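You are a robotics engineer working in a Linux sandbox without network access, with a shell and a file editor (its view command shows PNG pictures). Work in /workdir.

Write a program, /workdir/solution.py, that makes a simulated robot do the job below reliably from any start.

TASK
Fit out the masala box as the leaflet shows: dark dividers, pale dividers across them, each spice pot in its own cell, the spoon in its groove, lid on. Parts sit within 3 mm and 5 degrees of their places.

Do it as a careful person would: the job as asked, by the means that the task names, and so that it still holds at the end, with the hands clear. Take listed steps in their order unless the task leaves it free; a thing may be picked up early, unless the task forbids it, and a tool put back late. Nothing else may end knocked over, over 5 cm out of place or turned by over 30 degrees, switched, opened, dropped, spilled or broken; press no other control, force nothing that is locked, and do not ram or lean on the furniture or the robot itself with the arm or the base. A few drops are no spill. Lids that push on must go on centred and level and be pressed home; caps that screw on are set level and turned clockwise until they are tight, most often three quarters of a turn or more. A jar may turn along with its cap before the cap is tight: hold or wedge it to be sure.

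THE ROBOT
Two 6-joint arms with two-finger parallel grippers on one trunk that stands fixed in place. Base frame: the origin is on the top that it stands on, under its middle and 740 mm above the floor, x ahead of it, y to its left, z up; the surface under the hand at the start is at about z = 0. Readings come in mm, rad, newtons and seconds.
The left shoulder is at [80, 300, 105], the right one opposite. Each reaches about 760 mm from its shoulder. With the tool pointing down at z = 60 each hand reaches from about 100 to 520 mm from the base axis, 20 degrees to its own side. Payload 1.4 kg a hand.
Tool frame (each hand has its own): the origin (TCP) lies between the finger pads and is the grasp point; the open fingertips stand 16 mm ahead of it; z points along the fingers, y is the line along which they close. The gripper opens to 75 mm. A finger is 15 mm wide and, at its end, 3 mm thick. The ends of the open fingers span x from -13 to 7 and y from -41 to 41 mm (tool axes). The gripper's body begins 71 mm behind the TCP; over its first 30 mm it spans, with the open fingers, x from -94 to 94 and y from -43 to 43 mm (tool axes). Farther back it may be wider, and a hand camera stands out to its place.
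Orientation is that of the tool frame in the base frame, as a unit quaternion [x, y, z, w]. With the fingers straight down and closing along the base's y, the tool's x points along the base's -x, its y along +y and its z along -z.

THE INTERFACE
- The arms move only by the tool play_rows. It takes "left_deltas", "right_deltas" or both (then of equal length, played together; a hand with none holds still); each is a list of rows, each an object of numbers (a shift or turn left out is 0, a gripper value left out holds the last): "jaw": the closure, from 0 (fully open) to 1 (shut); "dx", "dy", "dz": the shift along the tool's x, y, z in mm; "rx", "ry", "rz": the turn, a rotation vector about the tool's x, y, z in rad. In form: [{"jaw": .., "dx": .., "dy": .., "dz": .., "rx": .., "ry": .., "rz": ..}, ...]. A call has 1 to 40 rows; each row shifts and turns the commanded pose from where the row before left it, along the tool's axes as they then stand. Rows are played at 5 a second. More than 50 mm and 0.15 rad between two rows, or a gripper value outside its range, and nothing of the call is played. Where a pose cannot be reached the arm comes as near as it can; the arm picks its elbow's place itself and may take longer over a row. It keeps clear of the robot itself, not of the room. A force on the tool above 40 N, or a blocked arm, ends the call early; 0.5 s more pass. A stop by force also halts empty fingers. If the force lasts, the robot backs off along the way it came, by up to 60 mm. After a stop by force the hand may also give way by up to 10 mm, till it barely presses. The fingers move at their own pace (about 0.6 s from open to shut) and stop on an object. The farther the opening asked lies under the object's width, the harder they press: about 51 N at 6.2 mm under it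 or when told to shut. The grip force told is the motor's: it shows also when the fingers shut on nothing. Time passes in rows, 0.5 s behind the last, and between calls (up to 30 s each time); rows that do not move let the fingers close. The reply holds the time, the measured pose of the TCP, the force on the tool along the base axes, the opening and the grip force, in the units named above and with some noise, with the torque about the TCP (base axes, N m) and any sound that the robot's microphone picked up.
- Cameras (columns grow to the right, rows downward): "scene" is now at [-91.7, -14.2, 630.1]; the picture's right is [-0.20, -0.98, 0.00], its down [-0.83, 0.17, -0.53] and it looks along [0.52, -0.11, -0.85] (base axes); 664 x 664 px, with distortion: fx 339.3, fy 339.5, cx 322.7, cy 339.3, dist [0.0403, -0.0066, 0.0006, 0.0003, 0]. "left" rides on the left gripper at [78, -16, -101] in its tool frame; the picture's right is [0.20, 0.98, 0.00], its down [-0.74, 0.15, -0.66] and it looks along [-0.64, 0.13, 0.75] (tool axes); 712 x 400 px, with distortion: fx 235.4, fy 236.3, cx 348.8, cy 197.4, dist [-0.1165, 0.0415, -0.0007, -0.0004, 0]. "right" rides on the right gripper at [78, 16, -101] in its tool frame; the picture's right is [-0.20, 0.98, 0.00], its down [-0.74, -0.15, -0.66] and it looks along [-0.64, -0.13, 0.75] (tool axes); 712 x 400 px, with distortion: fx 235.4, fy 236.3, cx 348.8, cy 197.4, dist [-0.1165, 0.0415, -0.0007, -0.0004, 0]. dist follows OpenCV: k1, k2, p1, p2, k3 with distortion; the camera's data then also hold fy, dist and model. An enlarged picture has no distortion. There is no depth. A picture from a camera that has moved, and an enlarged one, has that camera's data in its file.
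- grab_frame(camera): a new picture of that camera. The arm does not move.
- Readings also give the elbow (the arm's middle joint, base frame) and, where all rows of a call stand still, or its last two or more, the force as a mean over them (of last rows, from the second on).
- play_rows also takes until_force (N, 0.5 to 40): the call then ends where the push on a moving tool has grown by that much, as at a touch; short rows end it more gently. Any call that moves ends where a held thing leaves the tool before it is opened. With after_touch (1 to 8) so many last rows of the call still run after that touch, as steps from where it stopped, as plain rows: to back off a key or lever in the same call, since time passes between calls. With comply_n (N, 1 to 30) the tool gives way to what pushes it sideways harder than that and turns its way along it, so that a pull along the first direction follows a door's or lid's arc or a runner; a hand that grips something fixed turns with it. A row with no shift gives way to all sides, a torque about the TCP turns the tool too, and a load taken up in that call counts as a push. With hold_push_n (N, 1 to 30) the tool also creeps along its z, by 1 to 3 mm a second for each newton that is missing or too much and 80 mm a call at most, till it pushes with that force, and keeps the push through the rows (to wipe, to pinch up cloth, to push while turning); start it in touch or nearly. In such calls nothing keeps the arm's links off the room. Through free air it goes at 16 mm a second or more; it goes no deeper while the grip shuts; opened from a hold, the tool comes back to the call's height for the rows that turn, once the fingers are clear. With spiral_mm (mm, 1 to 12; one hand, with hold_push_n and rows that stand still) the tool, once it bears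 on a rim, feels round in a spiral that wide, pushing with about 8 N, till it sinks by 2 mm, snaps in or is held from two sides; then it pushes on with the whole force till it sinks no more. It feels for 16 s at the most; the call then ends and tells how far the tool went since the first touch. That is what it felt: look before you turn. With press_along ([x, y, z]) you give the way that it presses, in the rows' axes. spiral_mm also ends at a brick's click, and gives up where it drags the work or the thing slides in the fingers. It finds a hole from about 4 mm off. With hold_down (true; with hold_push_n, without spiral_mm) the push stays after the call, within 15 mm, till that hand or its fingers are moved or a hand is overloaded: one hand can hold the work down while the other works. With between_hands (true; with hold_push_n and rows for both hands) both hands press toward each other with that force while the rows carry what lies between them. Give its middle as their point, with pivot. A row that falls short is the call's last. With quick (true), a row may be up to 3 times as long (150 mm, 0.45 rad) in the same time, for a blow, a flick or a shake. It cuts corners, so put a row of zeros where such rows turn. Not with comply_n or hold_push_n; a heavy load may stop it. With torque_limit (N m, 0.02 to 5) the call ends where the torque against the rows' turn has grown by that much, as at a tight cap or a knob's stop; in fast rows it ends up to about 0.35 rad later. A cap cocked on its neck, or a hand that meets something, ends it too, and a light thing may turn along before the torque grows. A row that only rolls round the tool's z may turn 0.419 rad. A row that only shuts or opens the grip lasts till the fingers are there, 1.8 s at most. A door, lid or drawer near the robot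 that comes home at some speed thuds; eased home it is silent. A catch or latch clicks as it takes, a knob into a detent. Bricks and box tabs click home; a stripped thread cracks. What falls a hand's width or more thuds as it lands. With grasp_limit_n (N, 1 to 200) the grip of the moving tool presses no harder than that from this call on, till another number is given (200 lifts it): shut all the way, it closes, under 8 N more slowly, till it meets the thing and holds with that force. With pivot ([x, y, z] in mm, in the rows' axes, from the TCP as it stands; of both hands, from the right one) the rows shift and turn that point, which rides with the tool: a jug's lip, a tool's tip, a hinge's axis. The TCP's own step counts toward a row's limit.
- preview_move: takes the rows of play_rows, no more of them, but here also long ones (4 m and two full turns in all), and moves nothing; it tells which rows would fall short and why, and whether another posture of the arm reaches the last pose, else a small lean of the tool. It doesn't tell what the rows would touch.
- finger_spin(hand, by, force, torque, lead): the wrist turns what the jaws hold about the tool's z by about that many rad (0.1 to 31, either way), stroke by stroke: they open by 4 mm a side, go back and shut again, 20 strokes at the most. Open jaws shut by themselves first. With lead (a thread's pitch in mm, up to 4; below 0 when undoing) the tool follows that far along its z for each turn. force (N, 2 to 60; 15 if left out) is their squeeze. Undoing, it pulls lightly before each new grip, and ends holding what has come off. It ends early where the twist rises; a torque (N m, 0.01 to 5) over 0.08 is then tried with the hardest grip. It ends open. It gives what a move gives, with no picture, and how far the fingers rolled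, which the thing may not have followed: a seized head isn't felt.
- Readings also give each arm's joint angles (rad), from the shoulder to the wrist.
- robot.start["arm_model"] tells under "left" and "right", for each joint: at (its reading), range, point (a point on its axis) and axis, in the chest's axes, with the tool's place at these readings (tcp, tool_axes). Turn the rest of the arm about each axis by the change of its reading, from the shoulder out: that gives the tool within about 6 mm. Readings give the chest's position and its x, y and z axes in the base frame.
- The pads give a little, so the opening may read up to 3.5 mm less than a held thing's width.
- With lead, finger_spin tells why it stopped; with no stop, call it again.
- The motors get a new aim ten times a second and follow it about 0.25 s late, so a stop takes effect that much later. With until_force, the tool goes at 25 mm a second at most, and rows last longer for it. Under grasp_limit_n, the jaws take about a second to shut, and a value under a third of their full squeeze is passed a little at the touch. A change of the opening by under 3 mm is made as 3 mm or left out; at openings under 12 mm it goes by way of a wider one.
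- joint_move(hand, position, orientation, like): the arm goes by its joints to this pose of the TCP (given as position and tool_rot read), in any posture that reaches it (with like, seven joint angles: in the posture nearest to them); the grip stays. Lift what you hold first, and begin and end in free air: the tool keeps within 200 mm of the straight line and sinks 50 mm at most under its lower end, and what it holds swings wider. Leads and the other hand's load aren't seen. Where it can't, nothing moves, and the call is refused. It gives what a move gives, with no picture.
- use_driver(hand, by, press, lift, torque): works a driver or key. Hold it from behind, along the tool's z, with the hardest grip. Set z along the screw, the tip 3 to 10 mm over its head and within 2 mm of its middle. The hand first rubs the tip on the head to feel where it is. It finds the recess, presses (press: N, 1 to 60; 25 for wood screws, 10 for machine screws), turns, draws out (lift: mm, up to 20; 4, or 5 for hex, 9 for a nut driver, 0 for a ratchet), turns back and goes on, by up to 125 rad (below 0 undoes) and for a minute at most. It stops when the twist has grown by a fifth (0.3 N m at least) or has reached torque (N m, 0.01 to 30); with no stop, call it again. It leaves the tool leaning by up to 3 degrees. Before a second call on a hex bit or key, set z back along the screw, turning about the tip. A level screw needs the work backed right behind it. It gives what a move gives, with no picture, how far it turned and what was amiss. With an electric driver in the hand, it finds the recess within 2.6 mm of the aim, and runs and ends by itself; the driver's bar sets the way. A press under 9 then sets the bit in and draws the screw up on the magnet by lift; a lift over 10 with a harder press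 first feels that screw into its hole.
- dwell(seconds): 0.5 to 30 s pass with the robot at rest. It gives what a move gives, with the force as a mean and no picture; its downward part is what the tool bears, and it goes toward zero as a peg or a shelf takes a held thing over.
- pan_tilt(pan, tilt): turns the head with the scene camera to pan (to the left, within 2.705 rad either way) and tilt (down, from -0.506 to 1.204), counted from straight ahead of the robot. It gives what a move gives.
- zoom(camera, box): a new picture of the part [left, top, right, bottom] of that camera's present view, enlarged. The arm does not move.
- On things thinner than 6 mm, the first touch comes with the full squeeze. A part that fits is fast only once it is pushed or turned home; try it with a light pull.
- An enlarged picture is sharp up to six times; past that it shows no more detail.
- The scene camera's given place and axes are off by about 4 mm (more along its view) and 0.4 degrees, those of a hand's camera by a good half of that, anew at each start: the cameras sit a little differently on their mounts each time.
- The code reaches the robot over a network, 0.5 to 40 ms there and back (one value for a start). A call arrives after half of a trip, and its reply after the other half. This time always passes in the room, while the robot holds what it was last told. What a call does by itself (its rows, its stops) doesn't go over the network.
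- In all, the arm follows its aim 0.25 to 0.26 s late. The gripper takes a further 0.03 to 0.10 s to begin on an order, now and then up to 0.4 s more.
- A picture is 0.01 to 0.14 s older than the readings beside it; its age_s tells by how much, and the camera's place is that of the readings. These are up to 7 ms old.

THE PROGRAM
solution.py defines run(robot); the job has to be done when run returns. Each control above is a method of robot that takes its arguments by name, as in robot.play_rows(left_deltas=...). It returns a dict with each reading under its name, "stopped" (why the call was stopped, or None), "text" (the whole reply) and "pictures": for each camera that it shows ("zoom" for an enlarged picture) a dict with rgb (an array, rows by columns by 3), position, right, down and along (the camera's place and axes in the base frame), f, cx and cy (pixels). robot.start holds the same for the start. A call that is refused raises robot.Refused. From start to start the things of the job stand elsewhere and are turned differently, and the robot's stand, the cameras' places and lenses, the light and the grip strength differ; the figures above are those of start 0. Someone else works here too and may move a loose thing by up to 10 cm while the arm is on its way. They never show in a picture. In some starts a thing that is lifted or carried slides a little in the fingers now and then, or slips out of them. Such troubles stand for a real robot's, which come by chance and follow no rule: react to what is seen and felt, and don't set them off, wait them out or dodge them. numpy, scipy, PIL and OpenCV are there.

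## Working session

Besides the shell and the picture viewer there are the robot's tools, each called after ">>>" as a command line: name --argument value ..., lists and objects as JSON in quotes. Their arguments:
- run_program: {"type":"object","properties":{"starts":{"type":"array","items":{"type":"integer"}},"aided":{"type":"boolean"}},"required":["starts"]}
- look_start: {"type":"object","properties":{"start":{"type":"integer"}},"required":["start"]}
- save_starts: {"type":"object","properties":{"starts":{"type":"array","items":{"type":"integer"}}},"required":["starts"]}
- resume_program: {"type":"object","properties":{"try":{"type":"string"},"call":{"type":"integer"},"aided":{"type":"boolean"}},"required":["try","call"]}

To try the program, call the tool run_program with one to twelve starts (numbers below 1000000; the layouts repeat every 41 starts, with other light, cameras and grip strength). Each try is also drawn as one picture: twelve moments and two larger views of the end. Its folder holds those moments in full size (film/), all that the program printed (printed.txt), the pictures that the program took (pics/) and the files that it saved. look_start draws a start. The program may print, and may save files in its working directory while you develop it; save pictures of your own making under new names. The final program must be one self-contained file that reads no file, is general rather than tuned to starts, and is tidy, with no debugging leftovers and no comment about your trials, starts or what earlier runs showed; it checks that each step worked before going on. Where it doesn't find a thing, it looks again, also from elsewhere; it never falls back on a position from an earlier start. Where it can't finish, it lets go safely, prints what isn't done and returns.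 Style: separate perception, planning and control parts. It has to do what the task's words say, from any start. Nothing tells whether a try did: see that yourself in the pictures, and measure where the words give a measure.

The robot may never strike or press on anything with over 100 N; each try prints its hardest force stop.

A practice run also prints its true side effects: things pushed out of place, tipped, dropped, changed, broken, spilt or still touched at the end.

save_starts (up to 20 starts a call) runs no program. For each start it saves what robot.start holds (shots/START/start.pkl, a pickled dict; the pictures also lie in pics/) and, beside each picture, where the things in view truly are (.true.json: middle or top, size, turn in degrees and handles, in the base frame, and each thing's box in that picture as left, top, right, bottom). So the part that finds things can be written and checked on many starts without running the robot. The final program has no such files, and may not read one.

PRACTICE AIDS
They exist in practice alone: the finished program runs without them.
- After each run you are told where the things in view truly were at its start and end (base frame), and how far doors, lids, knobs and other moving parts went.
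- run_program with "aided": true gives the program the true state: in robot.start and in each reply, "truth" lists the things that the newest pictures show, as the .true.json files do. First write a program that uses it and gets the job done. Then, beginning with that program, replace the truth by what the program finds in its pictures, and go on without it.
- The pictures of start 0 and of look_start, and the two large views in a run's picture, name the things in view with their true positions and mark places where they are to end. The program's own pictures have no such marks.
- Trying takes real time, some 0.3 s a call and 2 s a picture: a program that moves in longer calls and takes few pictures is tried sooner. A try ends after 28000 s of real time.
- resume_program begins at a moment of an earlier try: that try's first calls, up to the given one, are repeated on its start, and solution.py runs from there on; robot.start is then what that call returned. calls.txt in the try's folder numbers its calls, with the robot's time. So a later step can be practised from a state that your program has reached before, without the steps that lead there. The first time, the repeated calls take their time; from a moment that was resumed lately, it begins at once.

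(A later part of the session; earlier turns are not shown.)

View /workdir/dev/a.png

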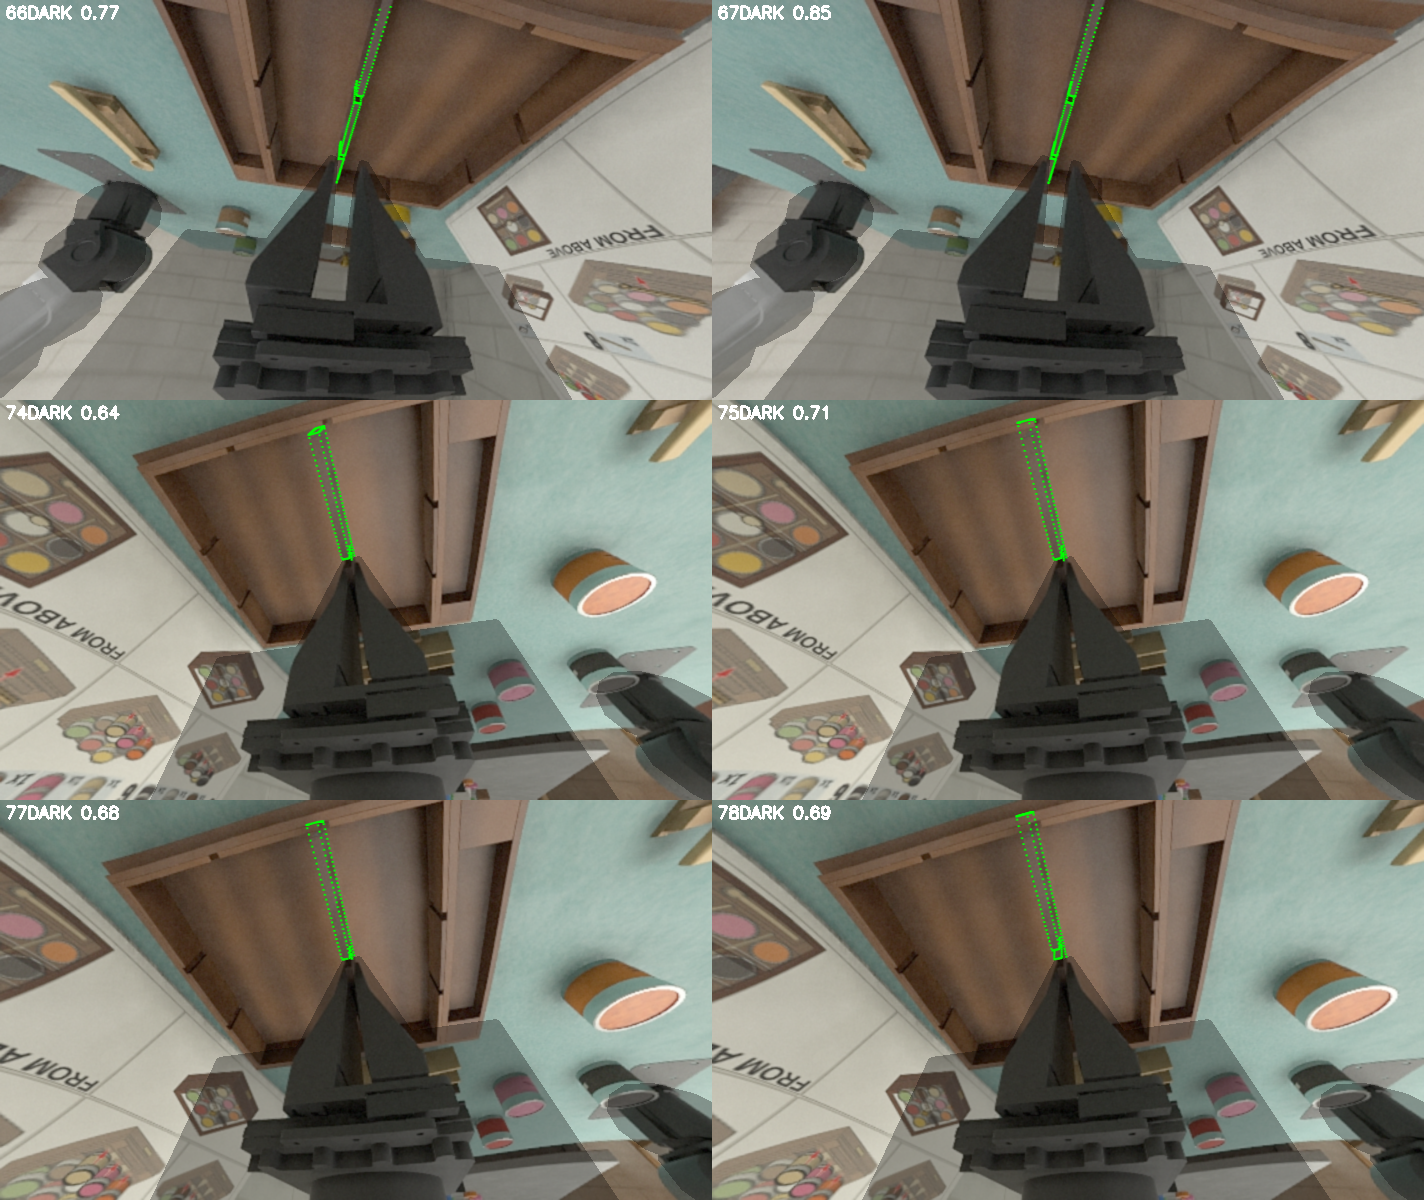

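```bash
cd /workdir; wc -l dev/s/*.py
```

```text
  202 dev/s/10_geometry.py
   72 dev/s/20_kit.py
  180 dev/s/30_arms.py
   62 dev/s/35_world.py
  222 dev/s/40_fitting.py
  131 dev/s/45_search.py
  285 dev/s/50_eyes.py
  291 dev/s/60_planning.py
  101 dev/s/70_control.py
  246 dev/s/80_job.py
 1792 total
```

```bash
cd /workdir/dev/s; cat 00*.py 10_geometry.py 20_kit.py 30_arms.py 35_world.py 2>/dev/null
```

```text
"""Fits out the masala box as its leaflet shows.

Lengths are in mm and angles in rad. A pose is a 4 x 4 matrix; a small change of a pose is a
six-vector (shift, then turn) in that pose's own axes.

The file has these parts: geometry, the parts of the kit, the arms' model, perception, planning,
control, and the job itself.
"""
import itertools
from dataclasses import dataclass

import cv2
import numpy as np
from scipy.optimize import linear_sum_assignment
from scipy.spatial.transform import Rotation

DEG = np.pi / 180
HANDS = ("left", "right")


class Trouble(Exception):
    """A step did not work out."""


# ======================================================================================
# Geometry
# ======================================================================================

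def rot(vector):
    return cv2.Rodrigues(np.array(vector, float))[0]


def rx(angle):
    return rot((angle, 0, 0))


def ry(angle):
    return rot((0, angle, 0))


def rz(angle):
    return rot((0, 0, angle))


def rotvec(R):
    return Rotation.from_matrix(R).as_rotvec()


def pose(R=None, p=(0, 0, 0)):
    T = np.eye(4)
    T[:3, 3] = p
    if R is not None:
        T[:3, :3] = R
    return T


def shift(x=0.0, y=0.0, z=0.0):
    return pose(None, (x, y, z))


def flat(x, y, yaw=0.0, z=0.0):
    """The pose of something that stands upright."""
    return pose(rz(yaw), (x, y, z))


def inv(T):
    return pose(T[:3, :3].T, -T[:3, :3].T @ T[:3, 3])


def apply(T, points):
    return np.asarray(points, float) @ T[:3, :3].T + T[:3, 3]


def twist(change):
    return pose(rot(change[3:]), change[:3])


def change(A, B):
    """The six-vector that leads from pose A to pose B."""
    T = inv(A) @ B
    return np.r_[T[:3, 3], rotvec(T[:3, :3])]


def adjoint(T):
    """Carries a six-vector from the axes of T into those that T is given in."""
    R, p = T[:3, :3], T[:3, 3]
    return np.block([[R, np.cross(p, R.T).T], [np.zeros((3, 3)), R]])


def spread(shifts, turns):
    """A covariance from standard deviations in mm and in degrees."""
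    return np.diag(np.r_[np.broadcast_to(shifts, 3), np.broadcast_to(turns, 3) * DEG] ** 2)


def yaw_of(T):
    return np.arctan2(T[1, 0], T[0, 0])


def lean_of(T):
    return np.arccos(np.clip(T[2, 2], -1, 1))


def grounded(T, z=0.0):
    return flat(T[0, 3], T[1, 3], yaw_of(T), z)


def apart(A, B):
    """The level distance between two poses."""
    return np.hypot(*(A[:2, 3] - B[:2, 3]))


def between(A, B, part):
    turn = rotvec(A[:3, :3].T @ B[:3, :3])
    return pose(A[:3, :3] @ rot(turn * part), A[:3, 3] + (B[:3, 3] - A[:3, 3]) * part)


def grid(*axes):
    return np.array(list(itertools.product(*axes)), float)


def circle(radius, z, count):
    angle = np.arange(count) * 2 * np.pi / count
    return np.c_[radius * np.cos(angle), radius * np.sin(angle), np.full(count, z)]


class Shape:
    """A solid of blocks (x0, x1, y0, y1, z0, z1) and upright drums (x, y, radius, z0, z1).

    Its outline is made of the blocks' creases, the drums' sides and the given rings (x, y, radius, z).
    """

    def __init__(self, blocks=(), drums=(), rings=(), step=3.0, fewest=1):
        blocks = np.array(blocks, float).reshape(-1, 3, 2)
        self.low, self.high = blocks.min(2), blocks.max(2)
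        self.drums = np.array(drums, float).reshape(-1, 5)
        self.step = step
        edges = list(self._creases(fewest))
        for x, y, radius, z in rings:
            ring = circle(1.0, 0.0, int(2 * np.pi * radius / step))
            edges.append((ring * radius + (x, y, z), np.cross((0, 0, 1), ring)))
        self.points, self.tangents = (np.vstack(part) for part in zip(*edges))
        lows = [*self.low, *[(x - r, y - r, z0) for x, y, r, z0, _ in self.drums]]
        highs = [*self.high, *[(x + r, y + r, z1) for x, y, r, _, z1 in self.drums]]
        self.bounds = np.array([np.min(lows, 0), np.max(highs, 0)])
        self.corners = grid(*self.bounds.T)

    def _creases(self, fewest):
        axes = np.eye(3)
        for (low, high), a in itertools.product(zip(self.low, self.high), range(3)):
            u, w = (a + 1) % 3, (a + 2) % 3
            count = max(fewest, round((high[a] - low[a]) / self.step))
            along = low[a] + (np.arange(count) + 0.5) * (high[a] - low[a]) / count
            for at_u, at_w in grid((low[u], high[u]), (low[w], high[w])):
                line = along[:, None] * axes[a] + at_u * axes[u] + at_w * axes[w]
                solid = sum(self.distance(line + 0.05 * (i * axes[u] + j * axes[w])) < 0
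                            for i in (-1, 1) for j in (-1, 1))
                line = line[solid % 2 == 1]
                yield line, np.tile(axes[a], (len(line), 1))

    def outline(self, eye):
        """Points on the edges that may show from this eye, and the edges' directions there."""
        points, tangents = [self.points], [self.tangents]
        for x, y, radius, z0, z1 in self.drums:
            way = eye[:2] - (x, y)
            if np.hypot(*way) > 1.1 * radius:
                z = np.arange(z0 + self.step / 2, z1, self.step)
                for side in (-1, 1):
                    angle = np.arctan2(way[1], way[0]) + side * np.arccos(radius / np.hypot(*way))
                    points.append(grid([x + radius * np.cos(angle)], [y + radius * np.sin(angle)], z))
                    tangents.append(np.tile((0.0, 0.0, 1.0), (len(z), 1)))
        return np.vstack(points), np.vstack(tangents)

    def hides(self, eye, points, skin=0.08):
        """Whether the solid lies between the eye and each point."""
        way = points - eye
        way[np.abs(way) < 1e-9] = 1e-9
        a = (self.low + skin - eye) / way[:, None]
        b = (self.high - skin - eye) / way[:, None]
        enter, leave = np.minimum(a, b).max(2), np.maximum(a, b).min(2)
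        hidden = ((enter < leave) & (enter < 1) & (leave > 0)).any(1)
        for x, y, radius, z0, z1 in self.drums:
            off, square = eye[:2] - (x, y), (way[:, :2] ** 2).sum(1)
            middle = -way[:, :2] @ off / square
            half = np.sqrt(np.maximum(middle ** 2 - (off @ off - (radius - skin) ** 2) / square, 0))
            a, b = (z0 + skin - eye[2]) / way[:, 2], (z1 - skin - eye[2]) / way[:, 2]
            enter = np.maximum(middle - half, np.minimum(a, b))
            leave = np.minimum(middle + half, np.maximum(a, b))
            hidden |= (enter < leave) & (enter < 1) & (leave > 0)
        return hidden

    def distance(self, points):
        """How far each point lies from the solid; below zero inside it."""
        def from_gaps(gaps):
            return np.linalg.norm(np.maximum(gaps, 0), axis=-1) + np.minimum(gaps.max(-1), 0)
        gaps = np.maximum(self.low - points[:, None], points[:, None] - self.high)
        nearest = from_gaps(gaps).min(1, initial=np.inf)
        for x, y, radius, z0, z1 in self.drums:
            gaps = np.c_[np.hypot(points[:, 0] - x, points[:, 1] - y) - radius,
                         np.maximum(z0 - points[:, 2], points[:, 2] - z1)]
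            nearest = np.minimum(nearest, from_gaps(gaps))
        return nearest


# ======================================================================================
# The parts of the kit and their places, from the leaflet
#
# Each part's frame lies under its middle. The box's x runs along the groove to the right and
# its y from the groove to the back.
# ======================================================================================

FLOOR, LEDGE, RIM = 6.0, 24.0, 34.0
GRID_Y, PITCH, SLOT = 16.0, 58.0, 2.6
DIVIDER_HALF, DIVIDER_HEIGHT = 87.5, 26.0
POT_RADIUS, POT_HEIGHT = 25.0, 42.0
SPOON_REST_HEIGHT = 12.0
LEAFLET_LEAN = 30 * DEG


def unslotted(half):
    """The stretches of a wall or a divider that lie beside its two slots."""
    inner, outer = PITCH / 2 - SLOT, PITCH / 2 + SLOT
    return (-half, -outer), (-inner, inner), (outer, half)


def box_shape():
    front, back = GRID_Y - 88, GRID_Y + 88
    blocks = [(-98, 98, -114, 114, 0, FLOOR), (-63, 63, -104, -77, FLOOR, 20),
              (-88, 88, back, 108, FLOOR, RIM), (-88, 88, -108, -104, FLOOR, RIM), (-88, 88, -77, front, FLOOR, RIM)]
    for s in (-1, 1):
        blocks += [(s * 92, s * 98, -114, 114, FLOOR, LEDGE), (-92, 92, s * 108, s * 114, FLOOR, LEDGE),
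                   (s * 88, s * 92, -108, 108, FLOOR, RIM), (s * 63, s * 88, -104, -77, FLOOR, RIM)]
        blocks += [(a, b, GRID_Y + s * 85, GRID_Y + s * 88, FLOOR, RIM) for a, b in unslotted(88)]
        blocks += [(s * 85, s * 88, GRID_Y + a, GRID_Y + b, FLOOR, RIM) for a, b in unslotted(85)]
    return Shape(blocks)


def divider_shape(notches_up):
    whole, notched = ((0, 13), (13, 26)) if notches_up else ((13, 26), (0, 13))
    return Shape([(-DIVIDER_HALF, DIVIDER_HALF, -2, 2, *whole)]
                 + [(a, b, -2, 2, *notched) for a, b in unslotted(DIVIDER_HALF)], step=2.0, fewest=7)


def lid_shape():
    blocks = [(-84, 84, -5, 5, 30, 33)]
    for s in (-1, 1):
        blocks += [(s * 93, s * 98, -114, 114, 0, 30), (-93, 93, s * 109, s * 114, 0, 30),
                   (s * 84, s * 98, -114, 114, 30, 33), (-84, 84, s * 100, s * 114, 30, 33)]
    return Shape(blocks, drums=[(0, 0, 9, 45, 55)])


BOX, LID = box_shape(), lid_shape()
DARK, PALE = divider_shape(True), divider_shape(False)
POT = Shape(drums=[(0, 0, 25.2, 0, 41)], step=2.0,
            rings=[(0, 0, 25.45, 6.65), (0, 0, 25.35, 29.7), (0, 0, 25.6, 41.05), (0, 0, 22.3, 41.9)])
SPOON = Shape([(-56, 35, -4.4, 4.4, 2, 5.4)], drums=[(45, 0, 9, 0.5, 3.2)], step=1.5, fewest=4,
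              rings=[(45, 0, 11.1, 6.5), (45, 0, 9.7, 6.5), (45, 0, 6.7, 3.3)])
RACK = Shape([(-55, 55, -50, 50, 0, FLOOR)]
             + [(s * 39, s * 55, y0, y1, FLOOR, 15) for s in (-1, 1)
                for y0, y1 in ((-50, -44.8), (-39.2, -16.8), (-11.2, 11.2), (16.8, 39.2), (44.8, 50))])
SPOON_REST = Shape([(-40, 40, -15, 15, 0, 3), (-40, -32, -15, 15, 3, 12), (32, 40, -15, 15, 3, 12)])
LEAFLET = Shape([(0, 1, -210, 210, 0, 300)], step=6.0)

# Where the dividers stand in their rack, and where they go in the box.
RACKED = [(kind, shift(0, y, FLOOR)) for kind, y in (("dark", 42), ("dark", 14), ("pale", -14), ("pale", -42))]
SLOTS = {"dark": [flat(0, GRID_Y + s * PITCH / 2, 0, FLOOR) for s in (1, -1)],
         "pale": [flat(s * PITCH / 2, GRID_Y, 90 * DEG, FLOOR) for s in (1, -1)]}

# The pots, row by row from the back and each row from the left.
POT_ROWS = (("yellow", "red", "green"), ("black", "white", "brown"), ("orange", "pink", "beige"))
CELLS = {colour: shift((column - 1) * PITCH, GRID_Y + (1 - row) * PITCH, FLOOR)
         for row, colours in enumerate(POT_ROWS) for column, colour in enumerate(colours)}
GROOVE = shift(0, -90.5, 20)
LID_ON = shift(0, 0, LEDGE)


# ======================================================================================
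# The arms: kinematics, bulk, and the model of what their readings leave out
# ======================================================================================

BASES = {"left": np.array([60.0, 300.0, 0.0]), "right": np.array([60.0, -300.0, 0.0])}
SHOULDER, UPPER_ARM, FOREARM, WRIST = np.array([20.0, 0, 105]), 264.0, np.array([245.0, 0, 60]), 74.0
WRIST_IN_TOOL = np.array([-44.0, 0, -166.3])
TOOL_AXES = np.array([[0, 0, 1.0], [0, 1, 0], [-1, 0, 0]])
JOINT_LOW = np.array([-2.5, -1.45, 0.42, -1.53, -1.53, -2.05])
JOINT_HIGH = np.array([2.5, 2.0, 3.0, 1.53, 1.53, 2.05])
FULL_OPENING, FINGERTIP = 75.0, 16.0


def pointing(heading, tilt=0.0):
    """The tool's axes with the fingers down, then tilted out towards the heading."""
    return rz(heading) @ ry(np.pi - tilt)


def joints_for(hand, tool):
    """The joint angles that put the tool at this pose, or None."""
    centre = apply(tool, WRIST_IN_TOOL) - BASES[hand]
    swing = np.arctan2(centre[1], centre[0])
    M = rz(-swing) @ tool[:3, :3] @ TOOL_AXES.T
    pitch = np.arctan2(-M[2, 0], M[0, 0])
    out = np.hypot(*centre[:2]) - WRIST * np.cos(pitch) - SHOULDER[0]
    up = centre[2] + WRIST * np.sin(pitch) - SHOULDER[2]
    forearm = np.linalg.norm(FOREARM)
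    cosine = (out ** 2 + up ** 2 - UPPER_ARM ** 2 - forearm ** 2) / (2 * UPPER_ARM * forearm)
    if abs(cosine) > 1:
        return None
    bend = np.arccos(cosine)
    shoulder = np.arctan2(out, up) - np.arctan2(forearm * np.sin(bend), UPPER_ARM + forearm * cosine)
    elbow = bend + np.arctan2(FOREARM[2], FOREARM[0])
    return np.array([swing, shoulder, elbow, pitch - shoulder - elbow + np.pi / 2,
                     np.arcsin(np.clip(M[1, 0], -1, 1)), np.arctan2(-M[1, 2], M[1, 1])])


def joint_room(q):
    """How far the joints are from their limits."""
    return -1.0 if q is None else min((q - JOINT_LOW).min(), (JOINT_HIGH - q).min())


def links(hand, q):
    """The places of shoulder, elbow and wrist, and the tool's pose."""
    R = rz(q[0])
    shoulder = BASES[hand] + R @ SHOULDER
    R = R @ ry(q[1])
    elbow = shoulder + R[:, 2] * UPPER_ARM
    R = R @ ry(q[2] - np.pi / 2)
    wrist = elbow + R @ FOREARM
    R = R @ ry(q[3])
    centre = wrist + R[:, 0] * WRIST
    R = R @ rz(q[4]) @ rx(q[5]) @ TOOL_AXES
    return shoulder, elbow, wrist, pose(R, centre - R @ WRIST_IN_TOOL)


def tool_at(hand, q):
    return links(hand, q)[3]


def finger_points(opening):
    """Points on both fingers' surfaces, in the tool's frame."""
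    points = []
    for z, back, thick in ((16, -5, 3), (9, -10, 4.5), (1, -16, 6), (-11, -26, 9), (-24, -38, 14),
                           (-40, -52, 19), (-55, -65, 25)):
        for x, y in ((8, 0), (8, thick), (back / 2, 0.8 * thick), (back, 0), (back, 0.5 * thick)):
            points += [(x, side * (opening / 2 + y), z) for side in (-1, 1)]
    return np.array(points, float)


def body_balls(hand):
    """Balls (x, y, z, radius) that cover the gripper's body and camera, in the tool's frame."""
    side = -1 if hand == "left" else 1
    body = np.c_[grid((-78, -37, 4), (-30, 0, 30), (-82, -108)), np.full(18, 19.0)]
    return np.vstack([body, [(82, 17 * side, -105, 23), (50, 10 * side, -120, 18), (20, 0, -128, 18),
                             (-44, 0, -130, 42), (*WRIST_IN_TOOL, 46)]])


def arm_balls(hand, q):
    """Balls that cover the links, from the upper arm to the wrist."""
    shoulder, elbow, wrist, _ = links(hand, q)
    knee = elbow + rz(q[0]) @ ry(q[1] + q[2] - np.pi / 2) @ (60, 0, 60)
    upper = [(*(shoulder + (elbow - shoulder) * t), r) for t, r in ((0.3, 40), (0.55, 42), (0.8, 55), (1, 58))]
    lower = [(*(knee + (wrist - knee) * t), r) for t, r in ((0, 52), (0.33, 42), (0.66, 42), (1, 48))]
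    return np.array(upper + lower)


class ArmModel:
    """What one arm's readings leave out, learnt from what its camera sees.

    The unknowns are an offset of each joint, the give of shoulder, elbow and wrist under the
    arm's weight, and a shift of the base against the scene camera's view.
    """

    PLAY = spread(0.6, 0.12)

    def __init__(self, hand):
        self.hand = hand
        self.values = np.zeros(12)
        self.cov = np.diag(np.r_[np.array([1.5, 1.5, 1.5, 2.5, 2.5, 2.5, 0.7, 0.7, 0.4]) * DEG, 7, 7, 3] ** 2)

    def _offsets(self, q, values):
        shoulder, elbow, wrist, tool = links(self.hand, q)
        weight, outward = apply(tool, (-30, 0, -110)), rz(q[0])[:, 0]
        levers = np.array([(weight - joint) @ outward for joint in (shoulder, elbow, wrist)]) / (300, 300, 100)
        return values[:6] + np.r_[0, values[6:9] * levers, 0, 0]

    def _true(self, q, values):
        return shift(*values[9:]) @ tool_at(self.hand, q + self._offsets(q, values))

    def true(self, q):
        """Where the tool truly is when the joints read q."""
        return self._true(q, self.values)

    def joints(self, tool):
        """What the joints read when the tool truly is at this pose, or None."""
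        q = joints_for(self.hand, shift(*-self.values[9:]) @ tool)
        return q if q is None else q - self._offsets(q - self._offsets(q, self.values), self.values)

    def _slopes(self, q):
        here = self.true(q)
        return np.array([change(here, self._true(q, self.values + step)) for step in 1e-3 * np.eye(12)]).T / 1e-3

    def doubt(self, q):
        """The covariance of the tool's true pose, in the tool's axes."""
        slopes = self._slopes(q)
        return slopes @ self.cov @ slopes.T + self.PLAY

    def learn(self, q, known, seen, noise):
        """Takes in that a thing whose pose is known, to the given covariance, appeared at the pose seen."""
        carry = adjoint(inv(known) @ self.true(q))
        H = carry @ self._slopes(q)
        S = H @ self.cov @ H.T + noise + carry @ self.PLAY @ carry.T
        miss = -change(known, seen)
        surprise = miss @ np.linalg.solve(S, miss)
        if surprise < 60:
            gain = self.cov @ H.T @ np.linalg.inv(S)
            self.values += gain @ miss
            self.cov -= gain @ H @ self.cov
        return surprise < 60


class Arm:
    """One arm as it was last read, what it was last told, and its camera."""

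    def __init__(self, hand, start):
        self.hand, self.model = hand, ArmModel(hand)
        self.read(start)
        picture = start["pictures"][hand]
        self.lens, self.mount = Lens(picture), inv(self.reading) @ camera_pose(picture)
        self.aim, self.aim_sure = self.reading, False
        self.park = np.r_[self.q[0], -30 * DEG, 74 * DEG, 46 * DEG, 0, 0]
        self.calibrated = False

    def read(self, reply):
        self.reading = pose(Rotation.from_quat(reply[f"{self.hand}_tool_rot"]).as_matrix(),
                            reply[f"{self.hand}_position"])
        angles, side = reply[f"{self.hand}_joint angles"], -1 if self.hand == "left" else 1
        self.q = np.array([side * angles[0], angles[1], angles[3], angles[4],
                           -side * (angles[5] - np.pi / 2), side * angles[6]])
        self.opening = reply[f"{self.hand}_opening"]
        self.force = np.array(reply[f"{self.hand}_ft_force"], float)

    @property
    def pose(self):
        """Where the tool truly is, as far as that is known."""
        return self.model.true(self.q) @ inv(tool_at(self.hand, self.q)) @ self.reading

    @property
    def parked(self):
        return np.abs(self.q - self.park).max() < 0.1

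    def reading_at(self, tool):
        """What the tool's pose reads when it truly is at this pose."""
        q = self.model.joints(tool)
        if q is None:
            raise Trouble(f"the {self.hand} arm cannot reach that far")
        return tool_at(self.hand, q)


# ======================================================================================
# What is known about the table
# ======================================================================================

class Thing:
    """A part with its pose. place is counted from its base: another thing, an arm, or None for the table."""

    def __init__(self, name, kind, shape, base=None, place=None):
        self.name, self.kind, self.shape = name, kind, shape
        self.base, self.place = base, place
        self.doubt, self.score = 1.0, 0.0

    @property
    def known(self):
        return self.place is not None and (not isinstance(self.base, Thing) or self.base.known)

    @property
    def pose(self):
        return self.place if self.base is None else self.base.pose @ self.place

    def put(self, base, place, doubt=1.0):
        self.base, self.place, self.doubt = base, place, doubt


class World:
    def __init__(self):
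        self.box, self.lid = Thing("box", "box", BOX), Thing("lid", "lid", LID)
        self.rack, self.leaflet = Thing("divider rack", "rack", RACK), Thing("leaflet", "leaflet", LEAFLET)
        self.rest = Thing("spoon rest", "rest", SPOON_REST)
        self.spoon = Thing("spoon", "spoon", SPOON, self.rest, shift(z=SPOON_REST_HEIGHT))
        self.dividers = [Thing(f"{kind} divider", kind, DARK if kind == "dark" else PALE, self.rack, place)
                         for kind, place in RACKED]
        self.pots = {colour: Thing(f"{colour} pot", "pot", POT) for colour in CELLS}
        self.things = [self.leaflet, self.box, self.lid, self.rack, self.rest, self.spoon,
                       *self.dividers, *self.pots.values()]
        self.table = np.vstack([circle(70, 0, 8)[:, :2] + (x, base[1]) for base in BASES.values() for x in (-180, 60)])

    def on(self, base):
        return [thing for thing in self.things if thing.base is base and thing.place is not None]

    def group(self, thing):
        """The shapes of a thing and of what it carries, with their poses in its frame."""
        return [(thing.shape, np.eye(4))] + [(part.shape, part.place) for part in self.on(thing)]

    def load(self, arm):
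        return next(iter(self.on(arm)), None)

    def around(self, thing=None):
        """The shapes and poses of all that is known, but for this thing and what it carries."""
        return [(other.shape, other.pose) for other in self.things
                if other.known and (thing is None or thing not in (other, other.base))]

    def widen_table(self, points):
        self.table = cv2.convexHull(np.vstack([self.table, points]).astype(np.float32))[:, 0]

    def inside_table(self, points):
        """How far each point lies inside the table's edge, seen from above."""
        sides = np.roll(self.table, -1, 0) - self.table
        inward = sides[:, ::-1] * (-1, 1) / np.linalg.norm(sides, axis=1)[:, None]
        return (points[:, :2] @ inward.T - (self.table * inward).sum(1)).min(1)
```

```bash
cd /workdir/dev/s; cat 40_fitting.py 45_search.py
```

```text
# ======================================================================================
# Perception: pictures, and fitting the parts' edges to them
# ======================================================================================

def camera_pose(picture):
    axes = np.array([picture["right"], picture["down"], picture["along"]]).T
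    return pose(Rotation.from_matrix(axes).as_matrix(), picture["position"])


class Lens:
    def __init__(self, picture):
        self.size = np.array(picture["rgb"].shape[1::-1])
        self.f = np.array([picture["f"], picture.get("fy", picture["f"])])
        self.centre = np.array([picture["cx"], picture["cy"]])
        self.dist = np.array(picture.get("dist", np.zeros(5)), float)

    def pixels(self, points):
        """Pixels of points in the camera's axes; those behind or beside it land far outside."""
        x, y = np.moveaxis(points[..., :2] / np.maximum(points[..., 2:], 1e-3), -1, 0)
        k1, k2, p1, p2, k3 = self.dist
        r = np.minimum(x * x + y * y, 5.0)
        gain = 1 + r * (k1 + r * (k2 + r * k3))
        bent = np.stack([x * gain + 2 * p1 * x * y + p2 * (r + 2 * x * x),
                         y * gain + 2 * p2 * x * y + p1 * (r + 2 * y * y)], -1)
        return np.where(points[..., 2:] > 5, np.clip(bent * self.f + self.centre, -9999, 9999), -9999.0)

    def rays(self, pixels):
        K = np.array([[self.f[0], 0, self.centre[0]], [0, self.f[1], self.centre[1]], [0, 0, 1]])
        plane = cv2.undistortPoints(np.array(pixels, float)[:, None], K, self.dist)[:, 0]
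        return np.c_[plane, np.ones(len(plane))]

    def shows(self, pixels, border=4):
        return ((pixels > border) & (pixels < self.size - 1 - border)).all(-1)


def chroma(logs):
    """Red and blue against green, which the light's strength does not change."""
    return logs[..., [0, 2]] - logs[..., 1:2]


def sample(image, pixels):
    pixels = pixels.astype(np.float32)
    values = cv2.remap(image, pixels[..., 0], pixels[..., 1], cv2.INTER_LINEAR, borderMode=cv2.BORDER_REPLICATE)
    return values.reshape(*pixels.shape[:2], -1)


class View:
    """A picture, the pose of its camera, and a mask of where the robot is in the way."""

    def __init__(self, picture, camera, table_chroma=None):
        self.lens, self.camera = Lens(picture), camera
        self.light = cv2.GaussianBlur(picture["rgb"].astype(np.float32) + 8, (0, 0), 0.6)
        self.logs = np.log(self.light)
        self.covered = np.zeros(self.logs.shape[:2], np.uint8)
        if table_chroma is not None:
            self.mark_table(table_chroma)

    def mark_table(self, table_chroma):
        """Rates each pixel from 0, the table's colour, to 1, that of something else."""
        unlike = np.linalg.norm(chroma(cv2.GaussianBlur(self.logs, (0, 0), 0.7)) - table_chroma, axis=-1)
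        self.foreign = np.clip((unlike - 0.14) / 0.22, 0, 1).astype(np.float32)

    def project(self, points):
        return self.lens.pixels(apply(inv(self.camera), points))

    def on_level(self, pixels, z=0.0):
        """The points at height z that these pixels show."""
        rays = self.lens.rays(pixels) @ self.camera[:3, :3].T
        return self.camera[:3, 3] + rays * ((z - self.camera[2, 3]) / np.minimum(rays[:, 2:], -1e-3))

    def cover(self, points, margin=3.0):
        """Masks the convex hull of these points."""
        local = apply(inv(self.camera), points)
        pixels = self.lens.pixels(local[local[:, 2] > 5])
        if len(pixels) >= 3:
            hull = cv2.convexHull(np.round(pixels).astype(np.int32))
            cv2.fillConvexPoly(self.covered, hull, 1)
            cv2.polylines(self.covered, [hull], True, 1, max(1, int(2 * margin)))

    def open_at(self, pixels):
        inside = self.lens.shows(pixels)
        column, row = np.moveaxis(np.where(inside[..., None], pixels, 0).astype(int), -1, 0)
        return inside & (self.covered[row, column] == 0)


def hidden_by(solids, eye, points, skin=0.08):
    """Whether any of the solids, each a shape and its pose, hides each point from the eye."""
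    hidden = np.zeros(len(points), bool)
    for shape, T in solids:
        back = inv(T)
        hidden |= shape.hides(apply(back, eye), apply(back, points), skin)
    return hidden


def edge_peaks(image, pixels, normals, reach, stride, polarity=None, count=4):
    """The strongest steps of an image along each normal: their offsets in pixels and their sizes.

    Without a polarity any step counts, and its size is taken in proportion to the brightness.
    """
    offsets = np.arange(-reach - 2, reach + 3) * stride
    line = pixels[:, None] + offsets[:, None] * normals[:, None]
    along = (normals[:, ::-1] * (-stride, stride))[:, None]
    profile = sum(sample(image, line + k * along) for k in range(-2, 3)) / 5
    step = profile[:, 2:] - profile[:, :-2]
    size = np.linalg.norm(step, axis=2) if polarity is None else step[..., 0] * polarity[:, None]
    before, here, after = size[:, :-2], size[:, 1:-1], size[:, 2:]
    peak = (here > before) & (here >= after) & (here > 0)
    between_pixels = np.where(peak, 0.5 * (before - after) / np.minimum(before - 2 * here + after, -1e-9), 0)
    if polarity is None:
        here = np.linalg.norm(np.log(profile[:, 3:-1] / profile[:, 1:-3]), axis=2)
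    best = np.argsort(-here * peak, axis=1)[:, :count]
    return (np.take_along_axis(offsets[2:-2] + stride * between_pixels, best, 1),
            np.take_along_axis(here * peak, best, 1))


class Fit:
    """Finds the pose of a rigid group of parts from their edges in one or more views.

    parts are shapes with their poses in the group's frame, others are solids that stand around.
    guess and cov tell what is known beforehand. The result is in pose; score tells from 0 to 1
    how well the edges were met, count how many points of them were in view, and noise is the
    covariance that the pictures alone leave.
    """

    def __init__(self, views, parts, guess, cov, others=(), starts=120):
        self.views, self.parts, self.others = views, parts, list(others)
        self.guess, self.cov, self.pose = guess, cov, guess
        self.score, self.count, self.noise = 0.0, 0, cov
        self.random = np.random.default_rng(0)
        # Silhouettes against the table lead from a rough guess; all the edges finish.
        search = cov
        for _ in range(2 if self._swing(cov) > 7 else 0):
            if self._step(True, search, starts):
                search = search / 6
        while self._swing(search) > 5 and self._step(False, search, starts):
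            search = search / 4
        for narrower, tries in ((1, starts), (16, starts // 6), (100, 1)):
            if not self._step(False, search / narrower, tries):
                self.score = 0.0

    def _swing(self, cov):
        """By how many pixels the edges move, typically, within this covariance."""
        slopes = [self._edges(view, 150)[3] for view in self.views]
        return max((np.sqrt(np.mean((J @ cov * J).sum(1))) for J in slopes if len(J)), default=0.0)

    def _solids(self):
        return [(shape, self.pose @ T) for shape, T in self.parts] + self.others

    def _edges(self, view, most):
        """The edge points in view: pixels, normals, and how each moves along its normal with the pose."""
        eye, points, tangents = view.camera[:3, 3], [], []
        for shape, T in self.parts:
            p, t = shape.outline(apply(inv(self.pose @ T), eye))
            points.append(apply(T, p))
            tangents.append(t @ T[:3, :3].T)
        points, tangents = np.vstack(points), np.vstack(tangents)
        to_camera = inv(view.camera) @ self.pose
        keep = np.flatnonzero(view.open_at(view.lens.pixels(apply(to_camera, points))))
        keep = self.random.permutation(keep)[:3 * most]
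        keep = keep[~hidden_by(self._solids(), eye, apply(self.pose, points[keep]))][:most]
        points, tangents = points[keep], tangents[keep]
        pixels = view.lens.pixels(apply(to_camera, points))
        moves = np.stack([view.lens.pixels(apply(to_camera, points + 0.01 * axis)) - pixels
                          for axis in np.eye(3)], 1) / 0.01
        along = np.einsum("ni,nij->nj", tangents, moves)
        normals = along[:, ::-1] * (1, -1) / (np.linalg.norm(along, axis=1)[:, None] + 1e-9)
        slopes = np.einsum("nij,nj->ni", moves, normals)
        return points, pixels, normals, np.c_[slopes, np.cross(points, slopes)]

    def _matches(self, view, by_silhouette, search, most):
        """For each edge point in view: its slopes, and the offsets and worth of the steps it may lie on."""
        _, pixels, normals, J = self._edges(view, 3 * most if by_silhouette else most)
        if len(J) < 4:
            return None
        reach = 3 * np.sqrt(np.percentile((J @ search * J).sum(1), 90)) + 3
        if not by_silhouette:
            stride = max(1.0, reach / 20)
            image = view.light if stride < 1.3 else cv2.GaussianBlur(view.light, (0, 0), 0.5 * stride)
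            offsets, sizes = edge_peaks(image, pixels, normals, int(reach / stride), stride, count=5)
            return J, offsets, sizes ** 2 / (sizes ** 2 + 0.06 ** 2)
        gap = max(2.0, view.lens.f[0] / 300)
        behind, ahead = (hidden_by(self._solids(), view.camera[:3, 3], view.on_level(pixels + s * gap * normals, 0.2), 0)
                         for s in (-1, 1))
        rim = behind != ahead
        if rim.sum() < 25:
            return None
        stride = max(1.0, reach / 30)
        image = cv2.GaussianBlur(view.foreign, (0, 0), 0.6 * stride)
        offsets, sizes = edge_peaks(image, pixels[rim], normals[rim], int(reach / stride), stride,
                                    np.where(ahead[rim], 1, -1), 5)
        return J[rim], offsets, sizes ** 2 / (sizes ** 2 + 0.2 ** 2)

    def _step(self, by_silhouette, search, tries):
        """Slides the edges onto the pictures' steps from many starts and keeps the best outcome."""
        found = [self._matches(view, by_silhouette, search, 350 if tries > 1 else 1500) for view in self.views]
        found = [match for match in found if match]
        if not found:
            return False
        J, offsets, worth = (np.vstack(part) for part in zip(*found))
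        prior, so_far = np.linalg.inv(self.cov), change(self.guess, self.pose)
        moves = self.random.normal(size=(tries, 6)) @ np.linalg.cholesky(search).T * 1.2
        moves[0] = 0
        swing = np.sqrt(np.mean((J @ search * J).sum(1)))
        finest = max(2.0 if by_silhouette else 1.0, swing / 6)
        products = (J[:, :, None] * J[:, None]).reshape(len(J), 36)
        for width in np.geomspace(max(swing / 1.5, finest), finest, 7):
            misses = offsets - (moves @ J.T)[..., None]
            weights = worth / (1 + (misses / width) ** 2) ** 2
            nearest = weights.argmax(2)[..., None]
            weights, misses = (np.take_along_axis(part, nearest, 2)[..., 0] for part in (weights, misses))
            trust = min(1.0, 300 / len(J)) / width ** 2
            information = trust * (weights @ products).reshape(-1, 6, 6)
            pull = trust * (weights * misses) @ J - (so_far + moves) @ prior
            moves += np.linalg.solve(information + prior, pull[..., None])[..., 0]
        total = so_far + moves
        best = np.argmax(weights.mean(1) - 0.002 * (total @ prior * total).sum(1))
        self.pose = self.pose @ twist(moves[best])
        self.score, self.count = weights[best].mean(), len(J)
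        self.noise = np.linalg.inv(information[best] + 1e-4 * prior)
        return True


# ======================================================================================
# Perception: finding the parts from afar, by their colours on a top-down map
# ======================================================================================

# Red and blue against green, and brightness against the table's, all as logarithms.
POT_COLOURS = {"yellow": (0.29, -1.39, 0.22), "red": (1.07, -0.14, -0.79), "green": (-0.22, -0.71, 0.08),
               "black": (0.09, -0.06, -0.78), "white": (0.02, -0.05, 0.49), "brown": (0.33, -0.35, -0.48),
               "orange": (0.69, -0.72, -0.21), "pink": (0.63, 0.19, -0.2), "beige": (0.12, -0.3, 0.29)}
MATERIALS = {"wood": ((0.36, -0.29, -0.7), (0.17, 0.17, 0.6)), "pale": ((0.15, -0.34, 0.1), (0.17, 0.17, 0.35)),
             "dark": ((0.1, -0.12, -1.2), (0.25, 0.25, 0.45)), "paper": ((0.02, -0.07, 0.35), (0.09, 0.09, 0.4))}


def table_colour(view):
    """The commonest chroma in front of the robot, and the brightness that goes with it."""
    pixels = view.project(grid(np.arange(0, 600, 8), np.arange(-500, 500, 8), [0]))
    logs = sample(view.logs, pixels[None, view.open_at(pixels)])[0]
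    tints = chroma(logs)
    counts, reds, blues = np.histogram2d(*tints.T, bins=50, range=((-1, 1), (-1, 1)))
    red, blue = np.unravel_index(cv2.blur(counts, (3, 3)).argmax(), counts.shape)
    alike = np.hypot(*(tints - (reds[red] + 0.02, blues[blue] + 0.02)).T) < 0.1
    return np.median(tints[alike], 0), np.median(logs[alike, 1])


def frame_of(x, y, width):
    """The four strips that lie round a rectangle of these half sizes."""
    return [(-x - width, x + width, s * y, s * (y + width)) for s in (-1, 1)] + \
           [(s * x, s * (x + width), -y, y) for s in (-1, 1)]


def pattern_of(thing, world):
    """How a thing looks from above: the height to look at, and strips that show or lack a material."""
    if thing.kind == "box":
        return 20, [("wood", 1.0, frame_of(76, 92, 16)), ("foreign", 0.7, [(-70, 70, -85, 85)]),
                    ("wood", -0.7, frame_of(110, 126, 12))]
    if thing.kind == "lid":
        return 24, [("wood", 1.0, frame_of(86, 102, 12)), ("wood", -0.3, frame_of(112, 128, 10)),
                    ("wood", -1.0, [(-62, 62, 22, 78), (-62, 62, -78, -22)])]
    if thing.kind == "leaflet":
        return 0, [("paper", 1.0, [(3, 110, -195, 195)]), ("paper", -1.0, [(-30, -6, -210, 210)]),
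                   ("paper", -0.5, [(-20, 70, 235, 265), (-20, 70, -265, -235)])]
    if thing.kind == "rack":
        strips = [(part.kind, 0.3, [(-85, 85, part.place[1, 3] - 5, part.place[1, 3] + 5)]) for part in world.on(thing)]
        return 20, strips + [("foreign", 0.5, [(-50, 50, -45, 45)]), ("foreign", -0.5, frame_of(100, 62, 10))]
    if thing.kind == "rest":
        return 12, [("pale", 1.0, [(-52, 52, -4, 4)]), ("foreign", 0.3, [(-38, 38, -11, 11)]),
                    ("foreign", -1.0, frame_of(64, 24, 10))]
    raise ValueError(thing.kind)


class TopView:
    """A view laid out as a map at one height."""

    CELL, LOW, HIGH = 3.0, np.array([-200.0, -850.0]), np.array([950.0, 900.0])

    def __init__(self, view, z, brightness):
        x, y = np.meshgrid(*(np.arange(a, b, self.CELL) for a, b in zip(self.LOW, self.HIGH)))
        self.points = np.stack([x, y, np.full_like(x, z)], -1)
        pixels = view.project(self.points)
        logs = sample(view.logs, pixels)
        self.open = view.open_at(pixels)
        self.colour = np.dstack([chroma(logs), logs[..., 1] - brightness])
        self.foreign = sample(view.foreign, pixels)[..., 0]

    def material(self, name):
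        if name == "foreign":
            share = self.foreign
        else:
            middle, width = MATERIALS[name]
            share = np.exp(-0.5 * (((self.colour - middle) / width) ** 2).sum(-1))
        return np.where(self.open, share, 0.3).astype(np.float32)

    def table_points(self):
        """The outline of the largest patch of the table's colour."""
        bare = cv2.morphologyEx((self.open & (self.foreign < 0.1)).astype(np.uint8), cv2.MORPH_OPEN, np.ones((5, 5)))
        _, labels, stats, _ = cv2.connectedComponentsWithStats(bare)
        large = 1 + np.flatnonzero(stats[1:, cv2.CC_STAT_AREA] * self.CELL ** 2 > 100 ** 2)
        return self.points[np.isin(labels, large)][:, :2]

    def _peaks(self, scores, count, gap):
        scores = scores.copy()
        for _ in range(count):
            row, column = np.unravel_index(scores.argmax(), scores.shape)
            yield scores[row, column], row, column
            cv2.circle(scores, (int(column), int(row)), int(gap / self.CELL), -9, -1)

    def places(self, pattern, allowed, count=3):
        """The poses at which a pattern fits best."""
        reach = int(1.42 * max(np.abs(strips).max() for _, _, strips in pattern) / self.CELL) + 1
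        offsets = np.stack(np.meshgrid(*[np.arange(-reach, reach + 1) * self.CELL] * 2), -1)
        maps = {name: self.material(name) for name, _, _ in pattern}
        yaws, scores = np.arange(0, 360, 6) * DEG, []
        for yaw in yaws:
            x, y = np.moveaxis(offsets @ rz(yaw)[:2, :2], -1, 0)
            kernels = dict.fromkeys(maps, 0.0)
            for name, weight, strips in pattern:
                inside = np.any([((x - a) * (x - b) <= 0) & ((y - c) * (y - d) <= 0) for a, b, c, d in strips], 0)
                kernels[name] = kernels[name] + weight * inside / inside.sum()
            scores.append(sum(cv2.filter2D(maps[name], -1, kernels[name].astype(np.float32)) for name in maps))
        best, which = np.where(allowed, np.max(scores, 0), -9).astype(np.float32), np.argmax(scores, 0)
        return [flat(*self.points[row, column, :2], yaws[which[row, column]])
                for _, row, column in self._peaks(best, count, 30)]

    def discs(self, allowed, count):
        """The places that look most like a pot's top: an even disc that differs from what lies round it."""
        offsets = np.arange(-12, 13) * self.CELL
        radius = np.hypot(*np.meshgrid(offsets, offsets))
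        disc, ring = (((a <= radius) & (radius <= b)).astype(np.float32) for a, b in ((0, 17), (28, 35)))
        disc, ring = disc / disc.sum(), ring / ring.sum()
        colour = (self.colour * (1, 1, 0.6)).astype(np.float32)
        inner = cv2.filter2D(colour, -1, disc)
        uneven = np.sqrt(np.maximum(cv2.filter2D(colour ** 2, -1, disc) - inner ** 2, 0).sum(-1))
        foreign = self.material("foreign")
        scores = cv2.filter2D(foreign, -1, disc) - cv2.filter2D(foreign, -1, ring) - 1.5 * uneven
        peaks = self._peaks(np.where(allowed & self.open, scores, -9).astype(np.float32), count, 36)
        return [flat(*self.points[row, column, :2]) for score, row, column in peaks if score > 0.05]


def top_colour(view, pot, brightness):
    """The colour of a pot's top at this pose, or None where too little of it shows."""
    pixels = view.project(apply(pot, np.vstack([circle(r, POT_HEIGHT, r * 2) for r in (5, 11, 17)])))
    shown = view.open_at(pixels)
    if shown.mean() < 0.3:
        return None
    logs = np.median(sample(view.logs, pixels[None, shown])[0], 0)
    return np.r_[chroma(logs), logs[1] - brightness]


def colour_gap(colour, name):
    return np.linalg.norm((colour - POT_COLOURS[name]) * (1, 0.8, 0.5))
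```

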